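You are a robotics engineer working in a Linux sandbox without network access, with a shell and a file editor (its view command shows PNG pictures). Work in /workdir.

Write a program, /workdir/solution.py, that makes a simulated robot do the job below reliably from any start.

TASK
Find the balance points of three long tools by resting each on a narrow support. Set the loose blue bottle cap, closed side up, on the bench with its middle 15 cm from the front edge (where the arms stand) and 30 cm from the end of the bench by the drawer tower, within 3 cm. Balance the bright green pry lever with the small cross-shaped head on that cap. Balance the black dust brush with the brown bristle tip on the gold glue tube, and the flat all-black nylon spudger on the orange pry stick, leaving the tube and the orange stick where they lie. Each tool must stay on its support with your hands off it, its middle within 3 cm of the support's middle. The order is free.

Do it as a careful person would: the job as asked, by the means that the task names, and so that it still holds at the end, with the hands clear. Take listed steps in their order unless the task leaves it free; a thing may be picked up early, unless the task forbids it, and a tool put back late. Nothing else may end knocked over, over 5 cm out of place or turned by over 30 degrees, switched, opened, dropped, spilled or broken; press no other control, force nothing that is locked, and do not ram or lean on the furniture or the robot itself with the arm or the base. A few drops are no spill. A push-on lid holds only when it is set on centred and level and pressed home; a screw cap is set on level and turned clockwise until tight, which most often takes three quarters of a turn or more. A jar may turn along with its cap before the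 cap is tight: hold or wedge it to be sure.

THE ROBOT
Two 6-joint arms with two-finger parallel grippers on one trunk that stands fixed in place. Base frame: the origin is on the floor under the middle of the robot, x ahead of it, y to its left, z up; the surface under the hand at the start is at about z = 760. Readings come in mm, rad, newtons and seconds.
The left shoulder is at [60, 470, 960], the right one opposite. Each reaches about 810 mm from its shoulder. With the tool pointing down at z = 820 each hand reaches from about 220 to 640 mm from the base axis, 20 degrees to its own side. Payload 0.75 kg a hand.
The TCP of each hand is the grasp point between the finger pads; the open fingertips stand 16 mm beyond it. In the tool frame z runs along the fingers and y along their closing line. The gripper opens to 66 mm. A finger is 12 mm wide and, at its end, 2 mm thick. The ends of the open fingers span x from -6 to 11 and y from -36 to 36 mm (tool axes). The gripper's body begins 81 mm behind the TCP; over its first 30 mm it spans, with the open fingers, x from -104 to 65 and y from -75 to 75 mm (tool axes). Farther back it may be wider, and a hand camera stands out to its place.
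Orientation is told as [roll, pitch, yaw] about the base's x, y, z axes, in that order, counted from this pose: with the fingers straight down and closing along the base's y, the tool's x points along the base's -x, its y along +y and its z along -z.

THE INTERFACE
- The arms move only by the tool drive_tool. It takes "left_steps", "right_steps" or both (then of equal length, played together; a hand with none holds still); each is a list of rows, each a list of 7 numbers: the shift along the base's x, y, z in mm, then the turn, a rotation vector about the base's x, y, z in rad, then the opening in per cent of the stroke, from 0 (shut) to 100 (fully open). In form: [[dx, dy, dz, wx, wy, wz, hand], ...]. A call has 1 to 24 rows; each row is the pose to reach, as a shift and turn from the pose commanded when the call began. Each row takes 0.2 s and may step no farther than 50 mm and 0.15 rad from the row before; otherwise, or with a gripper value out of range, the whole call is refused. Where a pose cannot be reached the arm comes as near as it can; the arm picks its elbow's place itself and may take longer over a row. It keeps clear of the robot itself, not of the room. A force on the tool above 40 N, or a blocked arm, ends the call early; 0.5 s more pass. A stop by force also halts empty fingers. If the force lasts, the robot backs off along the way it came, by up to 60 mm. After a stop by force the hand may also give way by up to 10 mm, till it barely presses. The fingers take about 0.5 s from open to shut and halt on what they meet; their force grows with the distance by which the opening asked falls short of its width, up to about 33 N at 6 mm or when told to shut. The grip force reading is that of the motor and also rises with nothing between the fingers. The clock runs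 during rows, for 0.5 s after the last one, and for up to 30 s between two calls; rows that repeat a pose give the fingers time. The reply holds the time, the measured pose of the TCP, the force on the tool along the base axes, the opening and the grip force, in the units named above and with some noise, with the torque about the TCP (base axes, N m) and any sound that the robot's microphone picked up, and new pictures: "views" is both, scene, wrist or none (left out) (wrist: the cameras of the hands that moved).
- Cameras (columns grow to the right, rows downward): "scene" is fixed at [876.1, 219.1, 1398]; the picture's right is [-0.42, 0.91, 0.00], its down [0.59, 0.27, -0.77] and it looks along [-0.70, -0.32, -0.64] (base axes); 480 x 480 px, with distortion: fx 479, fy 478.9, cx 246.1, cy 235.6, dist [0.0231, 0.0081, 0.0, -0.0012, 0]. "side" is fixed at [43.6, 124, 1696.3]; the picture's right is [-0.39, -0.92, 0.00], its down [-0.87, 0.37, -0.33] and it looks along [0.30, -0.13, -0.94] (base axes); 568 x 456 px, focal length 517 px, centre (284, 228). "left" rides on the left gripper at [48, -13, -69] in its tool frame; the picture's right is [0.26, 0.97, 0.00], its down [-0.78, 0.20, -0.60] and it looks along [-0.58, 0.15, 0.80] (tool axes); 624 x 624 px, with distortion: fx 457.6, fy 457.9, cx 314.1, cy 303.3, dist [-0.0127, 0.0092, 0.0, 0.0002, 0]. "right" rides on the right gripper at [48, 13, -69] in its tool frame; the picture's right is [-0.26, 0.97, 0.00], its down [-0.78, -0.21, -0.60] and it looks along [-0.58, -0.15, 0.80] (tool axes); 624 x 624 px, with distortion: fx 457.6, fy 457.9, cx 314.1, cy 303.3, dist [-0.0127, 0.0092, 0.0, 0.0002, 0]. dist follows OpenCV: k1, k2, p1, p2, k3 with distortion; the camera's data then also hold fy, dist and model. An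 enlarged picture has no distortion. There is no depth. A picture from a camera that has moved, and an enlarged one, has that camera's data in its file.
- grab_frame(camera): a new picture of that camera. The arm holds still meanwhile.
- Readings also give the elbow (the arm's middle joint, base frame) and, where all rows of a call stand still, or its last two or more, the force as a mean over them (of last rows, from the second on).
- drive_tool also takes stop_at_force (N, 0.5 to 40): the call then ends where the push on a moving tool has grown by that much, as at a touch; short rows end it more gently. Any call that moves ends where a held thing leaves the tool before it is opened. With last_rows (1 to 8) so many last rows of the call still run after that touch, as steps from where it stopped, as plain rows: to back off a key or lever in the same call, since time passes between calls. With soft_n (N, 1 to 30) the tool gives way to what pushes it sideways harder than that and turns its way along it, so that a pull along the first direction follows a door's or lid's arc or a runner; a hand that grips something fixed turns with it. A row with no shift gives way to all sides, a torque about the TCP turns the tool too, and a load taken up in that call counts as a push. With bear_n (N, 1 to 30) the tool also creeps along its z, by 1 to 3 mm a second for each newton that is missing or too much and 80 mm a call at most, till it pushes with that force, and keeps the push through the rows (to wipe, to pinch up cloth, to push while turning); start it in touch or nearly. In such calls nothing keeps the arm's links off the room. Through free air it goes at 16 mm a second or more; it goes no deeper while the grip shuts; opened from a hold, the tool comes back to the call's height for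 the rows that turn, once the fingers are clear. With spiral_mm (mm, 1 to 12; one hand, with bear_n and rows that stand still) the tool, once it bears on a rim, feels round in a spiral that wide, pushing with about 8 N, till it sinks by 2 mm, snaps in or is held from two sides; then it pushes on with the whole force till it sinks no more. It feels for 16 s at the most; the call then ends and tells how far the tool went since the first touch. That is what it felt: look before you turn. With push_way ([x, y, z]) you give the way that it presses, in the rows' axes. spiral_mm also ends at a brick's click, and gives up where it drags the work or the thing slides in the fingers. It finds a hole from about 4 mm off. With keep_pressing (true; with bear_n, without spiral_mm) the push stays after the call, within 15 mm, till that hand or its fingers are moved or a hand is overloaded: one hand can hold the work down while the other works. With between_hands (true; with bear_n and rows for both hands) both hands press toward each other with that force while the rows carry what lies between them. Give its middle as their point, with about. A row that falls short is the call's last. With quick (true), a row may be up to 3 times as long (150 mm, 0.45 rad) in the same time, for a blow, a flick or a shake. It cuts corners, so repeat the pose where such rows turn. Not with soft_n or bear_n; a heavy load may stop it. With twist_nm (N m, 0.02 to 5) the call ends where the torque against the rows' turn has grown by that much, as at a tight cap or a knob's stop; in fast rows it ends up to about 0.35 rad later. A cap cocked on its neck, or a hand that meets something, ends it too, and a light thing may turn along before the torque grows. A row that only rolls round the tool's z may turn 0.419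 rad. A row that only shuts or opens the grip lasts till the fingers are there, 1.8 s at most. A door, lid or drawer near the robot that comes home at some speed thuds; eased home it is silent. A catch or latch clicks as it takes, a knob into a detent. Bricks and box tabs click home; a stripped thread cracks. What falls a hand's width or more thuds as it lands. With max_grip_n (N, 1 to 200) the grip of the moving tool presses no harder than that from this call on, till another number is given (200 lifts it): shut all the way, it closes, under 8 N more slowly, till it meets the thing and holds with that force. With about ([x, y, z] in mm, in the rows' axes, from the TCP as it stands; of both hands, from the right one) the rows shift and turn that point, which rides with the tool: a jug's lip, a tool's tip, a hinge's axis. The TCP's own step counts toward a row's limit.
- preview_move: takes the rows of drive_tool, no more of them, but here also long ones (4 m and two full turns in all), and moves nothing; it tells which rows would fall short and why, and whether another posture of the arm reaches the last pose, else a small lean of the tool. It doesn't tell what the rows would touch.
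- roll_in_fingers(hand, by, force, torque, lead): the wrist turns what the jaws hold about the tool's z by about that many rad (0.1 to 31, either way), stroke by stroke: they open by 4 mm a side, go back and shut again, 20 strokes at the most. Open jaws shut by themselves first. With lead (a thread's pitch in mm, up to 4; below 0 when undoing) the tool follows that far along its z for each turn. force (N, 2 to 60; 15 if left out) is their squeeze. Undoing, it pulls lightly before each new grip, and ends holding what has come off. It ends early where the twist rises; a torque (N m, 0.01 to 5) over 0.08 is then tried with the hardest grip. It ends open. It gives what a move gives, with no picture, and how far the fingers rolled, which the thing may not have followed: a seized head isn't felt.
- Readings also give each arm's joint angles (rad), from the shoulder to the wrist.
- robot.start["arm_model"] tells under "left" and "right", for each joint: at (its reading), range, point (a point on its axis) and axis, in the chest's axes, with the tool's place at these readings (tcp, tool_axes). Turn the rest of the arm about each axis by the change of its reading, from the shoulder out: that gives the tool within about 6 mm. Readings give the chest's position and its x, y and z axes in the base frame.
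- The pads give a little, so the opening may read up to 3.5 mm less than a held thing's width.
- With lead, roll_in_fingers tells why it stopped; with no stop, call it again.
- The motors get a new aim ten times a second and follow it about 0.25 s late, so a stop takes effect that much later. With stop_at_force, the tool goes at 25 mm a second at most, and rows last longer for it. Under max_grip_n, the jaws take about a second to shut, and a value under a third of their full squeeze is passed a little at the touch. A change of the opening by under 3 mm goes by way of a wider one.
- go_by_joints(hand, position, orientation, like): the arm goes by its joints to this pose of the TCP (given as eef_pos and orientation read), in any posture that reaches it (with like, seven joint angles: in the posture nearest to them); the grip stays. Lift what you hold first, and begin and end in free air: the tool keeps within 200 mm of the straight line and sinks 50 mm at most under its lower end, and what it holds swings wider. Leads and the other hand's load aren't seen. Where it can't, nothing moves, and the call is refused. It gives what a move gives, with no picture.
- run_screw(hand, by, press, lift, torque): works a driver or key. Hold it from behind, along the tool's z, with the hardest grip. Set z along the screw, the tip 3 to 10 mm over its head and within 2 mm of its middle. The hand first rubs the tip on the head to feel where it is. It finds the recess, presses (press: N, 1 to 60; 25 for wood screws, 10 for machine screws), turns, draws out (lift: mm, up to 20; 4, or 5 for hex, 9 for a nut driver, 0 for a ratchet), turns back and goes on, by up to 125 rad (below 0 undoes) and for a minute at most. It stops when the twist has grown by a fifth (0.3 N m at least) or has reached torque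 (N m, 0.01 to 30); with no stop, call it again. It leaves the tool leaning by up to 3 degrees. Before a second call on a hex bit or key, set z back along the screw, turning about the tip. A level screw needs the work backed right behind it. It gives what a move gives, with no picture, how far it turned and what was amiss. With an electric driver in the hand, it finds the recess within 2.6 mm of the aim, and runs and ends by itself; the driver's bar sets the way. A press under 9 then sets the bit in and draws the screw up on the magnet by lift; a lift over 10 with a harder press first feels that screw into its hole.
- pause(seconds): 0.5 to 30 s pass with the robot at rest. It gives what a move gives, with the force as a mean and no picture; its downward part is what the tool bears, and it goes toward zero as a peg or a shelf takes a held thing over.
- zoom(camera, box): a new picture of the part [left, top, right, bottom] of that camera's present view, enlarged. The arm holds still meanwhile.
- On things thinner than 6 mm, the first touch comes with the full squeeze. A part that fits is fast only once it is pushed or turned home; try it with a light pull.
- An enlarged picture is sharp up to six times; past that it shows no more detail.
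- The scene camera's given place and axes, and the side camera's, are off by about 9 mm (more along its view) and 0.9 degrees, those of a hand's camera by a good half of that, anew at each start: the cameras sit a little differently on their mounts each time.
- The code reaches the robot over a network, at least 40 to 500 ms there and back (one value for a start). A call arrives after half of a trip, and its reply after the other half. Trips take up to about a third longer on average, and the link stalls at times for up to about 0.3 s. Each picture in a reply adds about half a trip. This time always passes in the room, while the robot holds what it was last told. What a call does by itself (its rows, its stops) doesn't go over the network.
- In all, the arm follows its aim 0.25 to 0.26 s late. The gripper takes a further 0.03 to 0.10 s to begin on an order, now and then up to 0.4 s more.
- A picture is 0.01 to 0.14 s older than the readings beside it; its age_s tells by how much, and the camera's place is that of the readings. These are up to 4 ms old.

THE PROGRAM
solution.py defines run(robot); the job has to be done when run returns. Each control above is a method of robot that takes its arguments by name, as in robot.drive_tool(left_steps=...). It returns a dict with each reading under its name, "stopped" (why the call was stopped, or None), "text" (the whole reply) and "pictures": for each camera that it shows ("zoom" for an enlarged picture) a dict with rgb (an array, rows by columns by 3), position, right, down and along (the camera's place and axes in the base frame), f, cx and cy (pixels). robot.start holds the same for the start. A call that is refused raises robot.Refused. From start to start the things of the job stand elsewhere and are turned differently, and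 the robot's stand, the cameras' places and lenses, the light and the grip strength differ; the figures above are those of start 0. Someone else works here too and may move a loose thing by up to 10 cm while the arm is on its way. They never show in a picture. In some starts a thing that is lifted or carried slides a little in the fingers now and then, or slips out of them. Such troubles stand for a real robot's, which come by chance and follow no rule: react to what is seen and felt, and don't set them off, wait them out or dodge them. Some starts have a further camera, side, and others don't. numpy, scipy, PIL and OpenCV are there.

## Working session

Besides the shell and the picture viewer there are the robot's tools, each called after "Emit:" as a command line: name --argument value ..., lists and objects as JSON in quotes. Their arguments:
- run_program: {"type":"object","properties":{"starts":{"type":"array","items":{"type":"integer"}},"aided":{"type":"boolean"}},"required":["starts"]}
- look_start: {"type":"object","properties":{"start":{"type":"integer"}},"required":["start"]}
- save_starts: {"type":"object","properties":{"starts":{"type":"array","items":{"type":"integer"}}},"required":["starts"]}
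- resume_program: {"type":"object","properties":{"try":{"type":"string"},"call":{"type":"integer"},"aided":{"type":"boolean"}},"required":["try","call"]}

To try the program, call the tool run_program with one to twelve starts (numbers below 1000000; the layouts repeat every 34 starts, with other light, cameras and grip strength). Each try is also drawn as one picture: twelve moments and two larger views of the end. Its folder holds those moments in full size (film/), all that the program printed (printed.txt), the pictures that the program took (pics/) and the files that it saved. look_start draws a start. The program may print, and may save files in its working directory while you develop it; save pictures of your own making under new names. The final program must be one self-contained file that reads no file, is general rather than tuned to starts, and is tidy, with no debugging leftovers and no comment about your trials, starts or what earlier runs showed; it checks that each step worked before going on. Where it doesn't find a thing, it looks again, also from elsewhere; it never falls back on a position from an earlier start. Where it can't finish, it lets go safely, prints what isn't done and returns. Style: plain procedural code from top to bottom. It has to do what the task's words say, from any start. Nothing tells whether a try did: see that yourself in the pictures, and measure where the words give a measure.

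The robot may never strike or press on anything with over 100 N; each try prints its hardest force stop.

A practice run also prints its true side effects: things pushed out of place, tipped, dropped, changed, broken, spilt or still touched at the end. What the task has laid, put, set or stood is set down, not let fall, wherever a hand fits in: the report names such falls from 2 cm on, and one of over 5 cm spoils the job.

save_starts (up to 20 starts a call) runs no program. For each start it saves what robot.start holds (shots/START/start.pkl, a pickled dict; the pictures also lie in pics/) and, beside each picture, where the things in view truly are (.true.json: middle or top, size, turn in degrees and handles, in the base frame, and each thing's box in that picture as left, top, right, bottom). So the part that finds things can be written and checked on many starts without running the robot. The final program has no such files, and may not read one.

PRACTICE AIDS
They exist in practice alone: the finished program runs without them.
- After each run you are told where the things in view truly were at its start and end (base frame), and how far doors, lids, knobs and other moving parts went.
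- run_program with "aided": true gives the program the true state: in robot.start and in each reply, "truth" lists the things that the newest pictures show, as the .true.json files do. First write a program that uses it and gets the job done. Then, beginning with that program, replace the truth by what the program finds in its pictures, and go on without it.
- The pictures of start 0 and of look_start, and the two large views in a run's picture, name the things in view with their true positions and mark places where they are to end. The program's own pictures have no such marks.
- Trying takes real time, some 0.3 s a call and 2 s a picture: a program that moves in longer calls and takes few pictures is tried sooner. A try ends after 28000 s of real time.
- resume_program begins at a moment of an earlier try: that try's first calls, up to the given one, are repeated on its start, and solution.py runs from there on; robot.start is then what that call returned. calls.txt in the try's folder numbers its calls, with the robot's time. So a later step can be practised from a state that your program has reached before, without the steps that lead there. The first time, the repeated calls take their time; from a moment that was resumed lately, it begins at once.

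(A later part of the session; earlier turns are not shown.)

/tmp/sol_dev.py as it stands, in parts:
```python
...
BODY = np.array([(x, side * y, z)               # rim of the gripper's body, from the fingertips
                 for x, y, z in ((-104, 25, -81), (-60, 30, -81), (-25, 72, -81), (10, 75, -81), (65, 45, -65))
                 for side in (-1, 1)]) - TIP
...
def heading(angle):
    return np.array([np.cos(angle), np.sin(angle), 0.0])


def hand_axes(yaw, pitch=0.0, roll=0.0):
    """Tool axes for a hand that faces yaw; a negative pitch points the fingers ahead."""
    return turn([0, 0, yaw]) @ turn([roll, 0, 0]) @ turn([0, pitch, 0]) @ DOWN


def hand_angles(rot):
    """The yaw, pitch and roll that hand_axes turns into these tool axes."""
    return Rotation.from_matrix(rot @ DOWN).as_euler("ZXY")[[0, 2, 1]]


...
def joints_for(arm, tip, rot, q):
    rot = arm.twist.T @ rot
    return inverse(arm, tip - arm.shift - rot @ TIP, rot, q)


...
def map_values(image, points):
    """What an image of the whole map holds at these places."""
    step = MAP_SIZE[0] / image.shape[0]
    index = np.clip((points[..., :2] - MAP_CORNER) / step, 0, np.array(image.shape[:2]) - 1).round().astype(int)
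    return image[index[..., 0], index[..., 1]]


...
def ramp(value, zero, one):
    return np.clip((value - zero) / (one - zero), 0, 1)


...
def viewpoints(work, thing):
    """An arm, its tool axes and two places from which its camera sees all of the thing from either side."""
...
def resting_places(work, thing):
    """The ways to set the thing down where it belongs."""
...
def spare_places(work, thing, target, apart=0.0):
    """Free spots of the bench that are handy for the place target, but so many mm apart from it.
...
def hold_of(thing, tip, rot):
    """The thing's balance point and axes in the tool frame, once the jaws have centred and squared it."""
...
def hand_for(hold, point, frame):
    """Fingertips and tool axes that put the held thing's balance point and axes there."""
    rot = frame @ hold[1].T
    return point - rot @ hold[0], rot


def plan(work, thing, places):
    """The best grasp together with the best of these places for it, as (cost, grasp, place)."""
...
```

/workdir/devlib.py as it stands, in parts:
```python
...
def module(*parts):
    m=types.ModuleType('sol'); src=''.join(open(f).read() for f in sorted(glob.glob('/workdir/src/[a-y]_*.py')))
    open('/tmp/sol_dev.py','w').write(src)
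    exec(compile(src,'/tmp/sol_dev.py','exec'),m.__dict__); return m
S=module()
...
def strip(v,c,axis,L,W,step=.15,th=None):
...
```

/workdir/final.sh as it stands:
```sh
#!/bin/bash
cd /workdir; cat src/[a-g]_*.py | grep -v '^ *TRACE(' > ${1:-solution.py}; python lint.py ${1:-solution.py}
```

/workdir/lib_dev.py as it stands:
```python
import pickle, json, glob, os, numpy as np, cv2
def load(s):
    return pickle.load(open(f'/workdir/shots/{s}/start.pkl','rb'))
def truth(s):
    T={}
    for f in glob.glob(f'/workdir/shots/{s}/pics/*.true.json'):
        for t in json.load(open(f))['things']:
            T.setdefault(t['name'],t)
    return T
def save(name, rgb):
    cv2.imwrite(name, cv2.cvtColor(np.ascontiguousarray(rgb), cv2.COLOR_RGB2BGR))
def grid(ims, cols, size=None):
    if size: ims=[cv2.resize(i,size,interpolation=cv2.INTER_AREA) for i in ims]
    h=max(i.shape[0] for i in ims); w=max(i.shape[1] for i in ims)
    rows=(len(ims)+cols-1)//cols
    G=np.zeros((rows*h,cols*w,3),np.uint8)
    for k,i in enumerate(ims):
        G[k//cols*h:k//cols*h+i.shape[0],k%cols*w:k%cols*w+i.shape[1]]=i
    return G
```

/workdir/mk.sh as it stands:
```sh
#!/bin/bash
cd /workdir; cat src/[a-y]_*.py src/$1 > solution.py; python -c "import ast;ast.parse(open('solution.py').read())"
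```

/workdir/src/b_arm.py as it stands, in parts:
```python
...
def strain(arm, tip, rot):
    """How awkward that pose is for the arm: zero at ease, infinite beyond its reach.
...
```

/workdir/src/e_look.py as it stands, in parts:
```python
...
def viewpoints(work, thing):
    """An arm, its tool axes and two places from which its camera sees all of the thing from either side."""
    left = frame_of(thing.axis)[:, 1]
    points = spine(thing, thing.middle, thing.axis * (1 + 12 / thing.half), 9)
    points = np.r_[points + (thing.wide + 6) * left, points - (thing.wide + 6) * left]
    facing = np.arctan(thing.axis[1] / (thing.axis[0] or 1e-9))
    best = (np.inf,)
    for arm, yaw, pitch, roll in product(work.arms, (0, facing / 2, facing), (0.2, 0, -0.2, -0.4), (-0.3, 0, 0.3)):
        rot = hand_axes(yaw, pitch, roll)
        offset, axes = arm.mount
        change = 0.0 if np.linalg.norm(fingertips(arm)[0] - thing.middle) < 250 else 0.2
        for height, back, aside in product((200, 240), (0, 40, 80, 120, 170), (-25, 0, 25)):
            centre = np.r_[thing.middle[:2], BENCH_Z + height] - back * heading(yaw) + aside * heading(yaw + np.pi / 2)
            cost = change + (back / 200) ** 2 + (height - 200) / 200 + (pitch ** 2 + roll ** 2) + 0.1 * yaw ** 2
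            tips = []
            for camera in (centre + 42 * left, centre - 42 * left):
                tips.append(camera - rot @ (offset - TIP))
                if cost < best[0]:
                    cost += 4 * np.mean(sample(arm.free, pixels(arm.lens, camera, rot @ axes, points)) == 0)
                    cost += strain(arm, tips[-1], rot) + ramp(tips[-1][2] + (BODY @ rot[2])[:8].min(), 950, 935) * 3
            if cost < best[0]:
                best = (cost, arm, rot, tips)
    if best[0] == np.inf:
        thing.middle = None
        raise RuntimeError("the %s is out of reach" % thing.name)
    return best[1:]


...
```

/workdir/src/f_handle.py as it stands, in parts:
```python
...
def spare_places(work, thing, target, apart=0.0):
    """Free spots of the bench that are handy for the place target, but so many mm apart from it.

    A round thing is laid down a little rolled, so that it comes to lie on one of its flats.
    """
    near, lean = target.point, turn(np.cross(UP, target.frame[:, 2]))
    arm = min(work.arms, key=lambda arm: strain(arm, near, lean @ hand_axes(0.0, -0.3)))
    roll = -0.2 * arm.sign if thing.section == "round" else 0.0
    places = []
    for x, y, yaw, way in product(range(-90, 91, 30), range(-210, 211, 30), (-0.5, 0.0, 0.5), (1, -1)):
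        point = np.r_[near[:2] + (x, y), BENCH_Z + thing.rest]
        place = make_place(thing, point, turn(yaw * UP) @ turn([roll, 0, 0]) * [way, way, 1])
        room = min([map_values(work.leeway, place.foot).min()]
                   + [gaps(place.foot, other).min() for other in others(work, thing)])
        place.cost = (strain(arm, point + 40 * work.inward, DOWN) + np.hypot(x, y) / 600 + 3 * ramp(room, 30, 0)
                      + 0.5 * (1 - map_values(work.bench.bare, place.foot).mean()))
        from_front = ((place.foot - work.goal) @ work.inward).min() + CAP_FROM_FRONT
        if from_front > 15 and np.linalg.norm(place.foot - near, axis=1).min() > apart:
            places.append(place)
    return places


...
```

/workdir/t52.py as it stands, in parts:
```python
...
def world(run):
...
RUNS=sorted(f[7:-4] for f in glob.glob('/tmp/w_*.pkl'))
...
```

```bash
cd /workdir && cat > t62.py <<'E'
from t52 import *
def flex(arm,tip,rot):
    q=S.joints_for(arm,tip,rot,np.array([np.arctan2(tip[1]-470*arm.sign,tip[0]-60),0.3,1.2,0,1.2,0]))
    return np.nan if q is None else q[4]
for run in RUNS:
    w,T,D=world(run); t=w.things['brush']
    if t.middle is None or w.things['tube'].middle is None: continue
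    pl=S.resting_places(w,t); c,g,p=S.plan(w,t,pl); p=p or pl[0]
    c,g,p=S.plan(w,t,S.spare_places(w,t,p))
    if g is None: print(run,'none'); continue
    tip,rot=S.hand_for(S.hold_of(t,g.tip,g.rot),p.point,p.frame)
    o='%s relay %s c%.1f p%.2f f%.2f/%.2f at %d %d'%(run[4:],g.arm.side[0],c,S.hand_angles(g.rot)[1],flex(g.arm,g.tip,g.rot),flex(g.arm,tip,rot),*p.point[:2])
    t.middle=p.point-t.balance*p.frame[:,0]; t.axis=p.frame[:,0]
    c,g,p=S.plan(w,t,S.resting_places(w,t))
    if g is None: print(o,'none'); continue
    tip,rot=S.hand_for(S.hold_of(t,g.tip,g.rot),p.point,p.frame)
    print(o,'| %s c%.1f p%.2f g%d f%.2f/%.2f'%(g.arm.side[0],c,S.hand_angles(g.rot)[1],g.grip,flex(g.arm,g.tip,g.rot),flex(g.arm,tip,rot)),np.round(S.hand_angles(rot),2),flush=True)
E
python t62.py > /tmp/br_after.txt & 
mkdir -p /tmp/old && cp -r src_bak30 /tmp/old/src && sed 's#/workdir/src/#/tmp/old/src/#; s#/tmp/sol_dev.py#/tmp/sol_old.py#g' devlib.py > /tmp/old/devlib.py && cp t52.py t62.py lib_dev.py /tmp/old/ && (python /tmp/old/t62.py > /tmp/br_before.txt); wait; paste -d'\n' /tmp/br_before.txt /tmp/br_after.txt | uniq | cut -c1-130 | head -70
```

```text
start104 relay r c0.8 p-0.15 f1.15/0.58 at 383 -120 | r c1.0 p0.15 g23 f1.03/0.83 [-0.48  0.15  0.32]
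start106 relay r c1.3 p-0.42 f0.99/0.59 at 341 -171 | r c1.0 p0.15 g23 f0.87/0.67 [-0.48  0.15  0.32]
start107 relay r c1.3 p-0.42 f0.97/0.57 at 387 -170 | r c1.0 p0.15 g23 f0.97/0.78 [-0.48  0.15  0.32]
start108 relay r c2.5 p-0.42 f1.00/0.68 at 381 -119 | r c1.0 p0.15 g23 f1.03/0.80 [-0.53  0.15  0.32]
start111 relay r c1.2 p-0.30 f1.12/0.62 at 390 -117 | r c1.0 p0.15 g23 f1.05/0.85 [-0.49  0.15  0.32]
start112 relay r c0.9 p-0.15 f1.19/0.45 at 335 -168 | r c1.0 p0.15 g23 f0.86/0.66 [-0.49  0.15  0.32]
start113 relay l c0.9 p0.00 f0.86/1.38 at 334 10 | r c1.4 p0.00 g23 f1.23/0.52 [-0.52 -0.    0.32]
start114 relay r c0.2 p0.00 f1.13/0.47 at 322 -165 | r c1.0 p0.15 g23 f0.84/0.63 [-0.53  0.15  0.32]
start115 relay l c1.0 p0.00 f0.95/1.39 at 336 9 | r c1.4 p0.00 g23 f1.23/0.52 [-0.52 -0.    0.32]
start116 relay r c1.1 p-0.30 f1.04/0.52 at 383 -166 | r c1.0 p0.15 g23 f0.96/0.77 [-0.5   0.15  0.32]
start117 relay r c1.4 p-0.42 f1.08/0.68 at 384 -115 | r c1.0 p0.15 g23 f1.04/0.83 [-0.49  0.15  0.32]
start118 relay r c0.7 p0.00 f1.24/0.61 at 385 -119 | r c1.0 p0.15 g23 f1.04/0.83 [-0.49  0.15  0.32]
start114 relay r c0.2 p0.00 f1.13/0.47 at 322 -165 | r c1.0 p0.15 g23 f0.85/0.63 [-0.53  0.15  0.32]
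start119 relay r c0.6 p0.00 f1.24/0.47 at 337 -168 | r c1.0 p0.15 g23 f0.87/0.66 [-0.49  0.15  0.32]
start120 relay l c3.2 p-0.42 f0.68/1.05 at 387 -89 | r c1.0 p0.15 g23 f1.10/0.84 [-0.48  0.15  0.32]
start121 relay r c1.1 p-0.30 f1.03/0.51 at 337 -170 | r c1.0 p0.15 g23 f0.87/0.67 [-0.48  0.15  0.32]
start122 relay r c0.2 p0.00 f1.12/0.65 at 380 -117 | r c1.0 p0.15 g23 f1.03/0.83 [-0.5   0.15  0.32]
start123 relay r c0.5 p0.00 f1.22/0.46 at 334 -170 | r c1.0 p0.15 g23 f0.86/0.64 [-0.52  0.15  0.32]
start128 relay l c1.0 p0.00 f0.85/1.38 at 335 11 | r c1.4 p0.00 g23 f1.24/0.53 [-0.51  0.    0.32]
start133 relay l c2.7 p-0.42 f0.86/1.03 at 358 -88 | r c1.0 p0.15 g23 f1.03/0.84 [-0.49  0.15  0.32]
start140 relay r c1.3 p-0.42 f0.99/0.59 at 339 -171 | r c1.0 p0.15 g23 f0.87/0.65 [-0.52  0.15  0.32]
start149 relay l c1.0 p0.00 f0.95/1.39 at 336 9 | r c1.4 p0.00 g23 f1.23/0.52 [-0.52  0.    0.32]
start124 relay r c0.2 p0.00 f1.10/0.49 at 327 -169 | r c1.0 p0.15 g23 f0.85/0.64 [-0.53  0.15  0.32]
start125 relay r c0.2 p0.00 f1.15/0.47 at 330 -169 | r c1.0 p0.15 g23 f0.85/0.64 [-0.53  0.15  0.32]
start127 relay r c0.2 p0.00 f1.02/0.65 at 382 -117 | r c1.0 p0.15 g23 f1.03/0.83 [-0.51  0.15  0.32]
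start129 relay r c1.2 p-0.30 f1.07/0.51 at 334 -169 | r c1.0 p0.15 g23 f0.86/0.64 [-0.53  0.15  0.32]
start130 relay r c0.7 p0.00 f1.25/0.62 at 385 -117 | r c1.0 p0.15 g23 f1.04/0.83 [-0.5   0.15  0.32]
start131 relay r c0.7 p0.00 f1.19/0.46 at 329 -165 | r c1.0 p0.15 g23 f0.86/0.64 [-0.53  0.15  0.32]
start132 relay r c0.2 p0.00 f1.15/0.52 at 378 -219 | r c1.0 p0.15 g23 f0.90/0.72 [-0.53  0.15  0.32]
start132 relay l c1.4 p0.00 f1.16/0.89 at 378 20 | r c1.8 p-0.30 g-23 f1.01/0.45 [ 0.44 -0.3   0.32]
start134 relay r c1.2 p-0.30 f1.11/0.62 at 386 -118 | r c1.0 p0.15 g23 f1.04/0.83 [-0.51  0.15  0.32]
start135 relay r c1.5 p-0.42 f1.00/0.58 at 382 -169 | r c1.0 p0.15 g23 f0.96/0.75 [-0.52  0.15  0.32]
start174 relay r c1.3 p-0.42 f0.99/0.59 at 341 -171 | r c1.0 p0.15 g23 f0.87/0.67 [-0.48  0.15  0.32]
start240 relay r c0.8 p-0.15 f1.15/0.58 at 382 -121 | r c1.0 p0.15 g23 f1.03/0.82 [-0.49  0.15  0.32]
start243 relay r c1.3 p-0.42 f0.97/0.57 at 387 -170 | r c1.0 p0.15 g23 f0.97/0.77 [-0.49  0.15  0.32]
start249 relay l c1.0 p0.00 f0.86/1.39 at 336 10 | r c1.4 p0.00 g23 f1.23/0.53 [-0.5  -0.    0.32]
start251 relay l c1.0 p0.00 f0.94/1.39 at 337 9 | r c1.4 p0.00 g23 f1.23/0.53 [-0.5  -0.    0.32]
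start254 relay r c0.7 p0.00 f1.24/0.61 at 385 -119 | r c1.0 p0.15 g23 f1.04/0.82 [-0.5   0.15  0.32]
start258 relay r c0.2 p0.00 f1.12/0.65 at 380 -117 | r c1.0 p0.15 g23 f1.03/0.83 [-0.5   0.15  0.32]
start264 relay l c1.0 p0.00 f0.85/1.38 at 335 11 | r c1.4 p0.00 g23 f1.23/0.52 [-0.52  0.    0.32]
start269 relay l c2.7 p-0.42 f0.86/1.03 at 357 -88 | r c1.0 p0.15 g23 f1.03/0.83 [-0.5   0.15  0.32]
```

```bash
cd /workdir && python - <<'E'
p='src/f_handle.py'; s=open(p).read()
old='''    arm = min(work.arms, key=lambda arm: strain(arm, near, lean @ hand_axes(0.0, -0.3)))
'''
new='''    arm = min(work.arms, key=lambda arm: min(strain(arm, near, lean @ hand_axes(0.0, pitch)) for pitch in (0, -0.3)))
'''
assert old in s
s=s.replace(old,new); open(p,'w').write(s)
E
python t62.py > /tmp/br_after.txt & python t54.py > /tmp/t54.txt 2>&1; wait; diff /tmp/br_before.txt /tmp/br_after.txt; cut -c1-200 /tmp/t54.txt
```

```text
start112 d136 f94 c0.6 p0.00 b37 | d126 f77 c0.3 p0.00 b20 | d115 f3 c1.0 p0.00 b16 | d101 f15 c0.9 p0.00 b14 | d125 f90 c0.7 p0.00 b25 | d115 f22 c0.9 p0.00 b24 | d138 f119 c0.7 p0.00 b37
start120 d121 f97 c1.0 p0.00 b17 | d116 f106 c0.4 p0.00 b15 | d126 f51 c0.7 p0.00 b41 | d127 f107 c0.8 p0.00 b25 | d107 f108 c1.2 p-0.15 b15 | d93 f40 c1.4 p0.00 b9 | d93 f57 c1.1 p-0.42 b23
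start122 d129 f118 c0.9 p0.00 b16 | d110 f49 c0.9 p0.00 b26 | d129 f66 c0.7 p0.00 b37 | d121 f123 c0.7 p0.00 b10 | d128 f127 c0.3 p0.00 b20 | d131 f94 c0.5 p0.00 b21 | d126 f109 c1.0 p0.00 b23
start133 d123 f112 c0.6 p0.00 b18 | d118 f97 c1.0 p-0.15 b29 | d93 f-10 c1.3 p-0.15 b11 | d138 f107 c0.9 p0.00 b27 | d137 f48 c0.9 p0.00 b49 | d96 f0 c1.0 p0.00 b9 | d135 f118 c0.3 p0.00 b26
start130 d128 f67 c1.8 p-0.30 b53 | d108 f94 c1.3 p-0.15 b18 | d137 f90 c1.3 p-0.15 b48 | d127 f45 c1.8 p-0.30 b54 | d117 f19 c2.6 p-0.42 b53 | d116 f109 c1.5 p-0.30 b41 | d99 f84 c2.4 p-0.55 b66
start132 d104 f101 c0.8 p-0.15 b15 | d135 f19 c1.6 p-0.42 b41 | d112 f4 c1.9 p-0.30 b34 | d122 f9 c1.0 p-0.30 b36 | d139 f86 c0.4 p0.00 b40 | d89 f83 c1.6 p-0.30 b15 | d112 f96 c1.0 p-0.30 b39
start134 d111 f74 c1.3 p-0.15 b13 | d111 f87 c1.1 p-0.15 b22 | d102 f90 c1.3 p-0.15 b19 | d137 f122 c0.8 p0.00 b28 | d114 f105 c0.7 p-0.15 b21 | d86 f39 c1.9 p-0.30 b12 | d94 f59 c1.8 p-0.30 b11
Traceback (most recent call last):
  File "/workdir/t54.py", line 34, in <module>
    save('v/show.png',grid(ims,3,(360,360)))
                      ~~~~^^^^^^^^^^^^^^^^^
  File "/workdir/lib_dev.py", line 14, in grid
    h=max(i.shape[0] for i in ims); w=max(i.shape[1] for i in ims)
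ValueError: max() iterable argument is empty
```

```bash
cd /workdir && python - <<'E'
from devlib import *
for s in (10,18,31):
    T=truth(s)
    print(s,[(k,np.round(v['centre']).astype(int).tolist(),v.get('size')) for k,v in T.items() if v.get('size') and max(v['size'][2:3])>40])
E
```

```text
Traceback (most recent call last):
  File "<stdin>", line 4, in <module>
ValueError: max() iterable argument is empty
```

```bash
cd /workdir && python - <<'E'
from devlib import *
T=truth(10)
for k,v in T.items(): print(k,{a:b for a,b in v.items() if a not in('box','name')})
E
```

```text
bottle cap {'centre': [470.0, -210.0, 768.0], 'size': [32.0, 32.0, 16.0], 'yaw': -90.0, 'tilt': 0, 'foot_top_z': [760.0, 776.0]}
repair bench {'top': [410.0, 310.0, 760.0], 'size': [1580.0, 360.0], 'yaw': -90.0}
pry lever {'centre': [436.0, -293.0, 762.0], 'size': [19.0, 98.0, 5.0], 'yaw': -90.0, 'tilt': 0, 'foot_top_z': [760.0, 765.0]}
dust brush {'centre': [334.0, 55.0, 764.0], 'size': [7.0, 175.0, 8.0], 'yaw': -90.0, 'tilt': 0, 'foot_top_z': [760.0, 768.0]}
glue tube {'centre': [391.0, -93.0, 769.0], 'size': [28.0, 18.0, 93.0], 'yaw': 0.0, 'tilt': 90, 'foot_top_z': [760.0, 778.0]}
nylon spudger {'centre': [295.0, 142.0, 762.0], 'size': [7.0, 146.0, 4.0], 'yaw': -90.0, 'tilt': 0, 'foot_top_z': [760.0, 764.0]}
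pry stick {'centre': [433.0, 154.0, 761.0], 'size': [11.0, 80.0, 3.0], 'yaw': -40.0, 'tilt': 0, 'foot_top_z': [760.0, 763.0]}
water bottle {'centre': [532.0, -452.0, 844.0], 'size': [62.0, 62.0, 168.0], 'yaw': -25.0, 'tilt': 0, 'foot_top_z': [760.0, 928.0]}
glue cap {'centre': [391.0, -52.0, 769.0], 'size': [12.0, 12.0, 21.0], 'yaw': 0.0, 'tilt': 90, 'foot_top_z': [763.0, 775.0]}
screw dish {'centre': [515.0, 75.0, 767.0], 'size': [80.0, 78.0, 14.0], 'yaw': -90.0, 'tilt': 0, 'foot_top_z': [760.0, 774.0]}
charger switch {'centre': [564.0, -216.0, 783.0], 'moves': 'turns', 'axis': [0.05, 1.0, 0.0], 'pivot': [566.0, -216.0, 783.0], 'now': -12.0, 'shut_open': [-12.0, 12.0]}
screen cloth {'centre': [569.0, -327.0, 763.0], 'corners': [[639.0, -385.0, 763.0], [623.0, -258.0, 763.0], [496.0, -268.0, 763.0], [511.0, -395.0, 765.0]], 'top_z': 765.0, 'own_corners': [[496.0, -268.0, 763.0], [511.0, -395.0, 765.0], [639.0, -385.0, 763.0], [623.0, -258.0, 763.0]], 'lies_open': 1.0}
battery charger {'centre': [640.0, -190.0, 787.0], 'size': [100.0, 140.0, 54.0], 'yaw': -93.0, 'tilt': 0, 'foot_top_z': [760.0, 814.0]}
battery clip {'centre': [672.0, -192.0, 813.0], 'handles': [[650.0, -191.0, 820.0]], 'moves': 'turns', 'axis': [0.05, 1.0, 0.0], 'pivot': [702.0, -193.0, 810.0], 'now': -0.0, 'shut_open': [0.0, 100.0]}
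temperature dial {'centre': [613.0, -28.0, 790.0], 'handles': [[610.0, -28.0, 790.0]], 'moves': 'turns', 'axis': [1.0, 0.03, 0.0], 'pivot': [625.0, -28.0, 790.0], 'now': 0.0, 'shut_open': [0.0, 120.0]}
warming plate switch {'centre': [622.0, -65.0, 791.0], 'moves': 'turns', 'axis': [-0.03, 1.0, 0.0], 'pivot': [624.0, -65.0, 791.0], 'now': -12.0, 'shut_open': [-12.0, 12.0]}
```

```bash
cd /workdir && grep -n -A6 "^def map_values" src/*.py; cat > t63.py <<'E'
from t52 import *
for run in RUNS:
    w,T,D=world(run); out=[]
    for n in ('brush','spudger','cap','lever','tube','stick','cap2','lever2'):
        t=w.things[n.strip('2')]
        if t.middle is None: continue
        if n=='cap2': t.middle=w.goal+8*S.UP
        if n=='lever2': t.middle=w.goal+18*S.UP; t.axis=S.heading(0)
        arm,rot,tips=S.viewpoints(w,t)
        h=min(S.map_values(w.headroom,tip+np.array([[0,-50,-30],[0,50,-30]])@rot.T).min() for tip in tips)
        out.append('%s%s %s h%d'%(n[:2],arm.side[0],np.round(S.hand_angles(rot),1).tolist(),h) if h<45 else '')
    print(run[4:],*[o for o in out if o],flush=True)
E
python t63.py | awk 'NF>1'
```

```text
src/c_cam.py:255:def map_values(image, points):
src/c_cam.py-256-    """What an image of the whole map holds at these places."""
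src/c_cam.py-257-    step = MAP_SIZE[0] / image.shape[0]
src/c_cam.py-258-    index = np.clip((points[..., :2] - MAP_CORNER) / step, 0, np.array(image.shape[:2]) - 1).round().astype(int)
src/c_cam.py-259-    return image[index[..., 0], index[..., 1]]
start129 car [-0.0, 0.0, 0.0] h38
start131 car [0.3, 0.0, 0.0] h30
```

```bash
cd /workdir && python - <<'E'
p='src/e_look.py'; s=open(p).read()
old='''                    cost += strain(arm, tips[-1], rot) + ramp(tips[-1][2] + (BODY @ rot[2])[:8].min(), 950, 935) * 3
'''
new='''                    cost += strain(arm, tips[-1], rot) + 3 * ramp(tips[-1][2] + (BODY @ rot[2])[:8].min(), 950, 935)
                    cost += 3 * ramp(map_values(work.headroom, tips[-1] + jaws).min(), 25, -15)
'''
assert old in s
s=s.replace(old,new)
old='''        rot = hand_axes(yaw, pitch, roll)
        offset, axes = arm.mount
'''
new='''        rot = hand_axes(yaw, pitch, roll)
        jaws = [(0, -50, -30), (0, 0, 0), (0, 50, -30)] @ rot.T
        offset, axes = arm.mount
'''
assert old in s
s=s.replace(old,new)
open(p,'w').write(s)
E
python t63.py | awk 'NF>1' & python t54.py 2>&1 | grep ^start | cut -c1-200; wait
```

```text
start112 d136 f94 c0.6 p0.00 b37 | d126 f77 c0.3 p0.00 b20 | d115 f73 c1.0 p0.00 b16 | d101 f15 c0.9 p0.00 b14 | d125 f90 c0.7 p0.00 b25 | d115 f22 c0.9 p0.00 b24 | d138 f119 c0.7 p0.00 b37
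start120 d121 f97 c1.0 p0.00 b17 | d116 f106 c0.4 p0.00 b15 | d126 f51 c0.7 p0.00 b41 | d127 f107 c0.8 p0.00 b25 | d107 f108 c1.2 p-0.15 b15 | d93 f40 c1.4 p0.00 b9 | d93 f57 c1.1 p-0.42 b23
start122 d129 f118 c0.9 p0.00 b16 | d110 f49 c0.9 p0.00 b26 | d129 f66 c0.7 p0.00 b37 | d121 f123 c0.7 p0.00 b10 | d128 f127 c0.3 p0.00 b20 | d131 f94 c0.5 p0.00 b21 | d126 f109 c1.0 p0.00 b23
start133 d123 f112 c0.6 p0.00 b18 | d118 f97 c1.0 p-0.15 b29 | d93 f73 c1.3 p-0.15 b11 | d138 f107 c0.9 p0.00 b27 | d137 f48 c0.9 p0.00 b49 | d96 f38 c1.0 p0.00 b9 | d135 f118 c0.3 p0.00 b26
start130 d128 f67 c1.8 p-0.30 b53 | d108 f94 c1.3 p-0.15 b18 | d137 f90 c1.3 p-0.15 b48 | d127 f45 c1.8 p-0.30 b54 | d117 f19 c2.6 p-0.42 b53 | d116 f109 c1.5 p-0.30 b41 | d99 f67 c2.4 p-0.55 b66
start132 d104 f101 c0.8 p-0.15 b15 | d135 f19 c1.6 p-0.42 b41 | d112 f4 c1.9 p-0.30 b34 | d122 f9 c1.0 p-0.30 b36 | d139 f86 c0.4 p0.00 b40 | d89 f83 c1.6 p-0.30 b15 | d112 f96 c1.0 p-0.30 b39
start134 d111 f74 c1.3 p-0.15 b13 | d111 f87 c1.1 p-0.15 b22 | d102 f90 c1.3 p-0.15 b19 | d137 f122 c0.8 p0.00 b28 | d114 f105 c0.7 p-0.15 b21 | d86 f39 c1.9 p-0.30 b12 | d94 f59 c1.8 p-0.30 b11
start129 car [-0.0, 0.0, 0.0] h38
start131 car [0.3, 0.0, 0.0] h30
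```

```bash
cd /workdir && ./mk.sh z_main.py && ./final.sh /tmp/final.py; cat src/z_main.py; awk 'length>120' /tmp/final.py
```

```text
unused globals {'run'}
unused attrs set()
long [175] lines 1428


real_run = run
def run(robot):
    import traceback
    class Spy:
        start = robot.start
        Refused = robot.Refused
        def drive_tool(self, **k):
            r = robot.drive_tool(**k)
            if r['stopped']: say('STOPPED', r['time_s'], r['stopped'][:200])
            for line in r['text'].split('\n'):
                if not line.startswith(('time_s', 'left_', 'right_', 'chest')) and 'pic' not in line and 'joints allow' not in line and line.strip() and not r['stopped']: say('TEXT', r['time_s'], line[:200])
            return r
    try:
        real_run(Spy())
    except Exception:
        traceback.print_exc()
        pickle.dump(dict(views=LOG, moves=MOVES, survey=[slim(v) for v in SURVEYS]), open('log.pkl', 'wb'))
    dip = np.arcsin((shoulder - to_wrist)[2] / span) + np.arccos((fore ** 2 + span ** 2 - upper ** 2) / (2 * fore * span))
```

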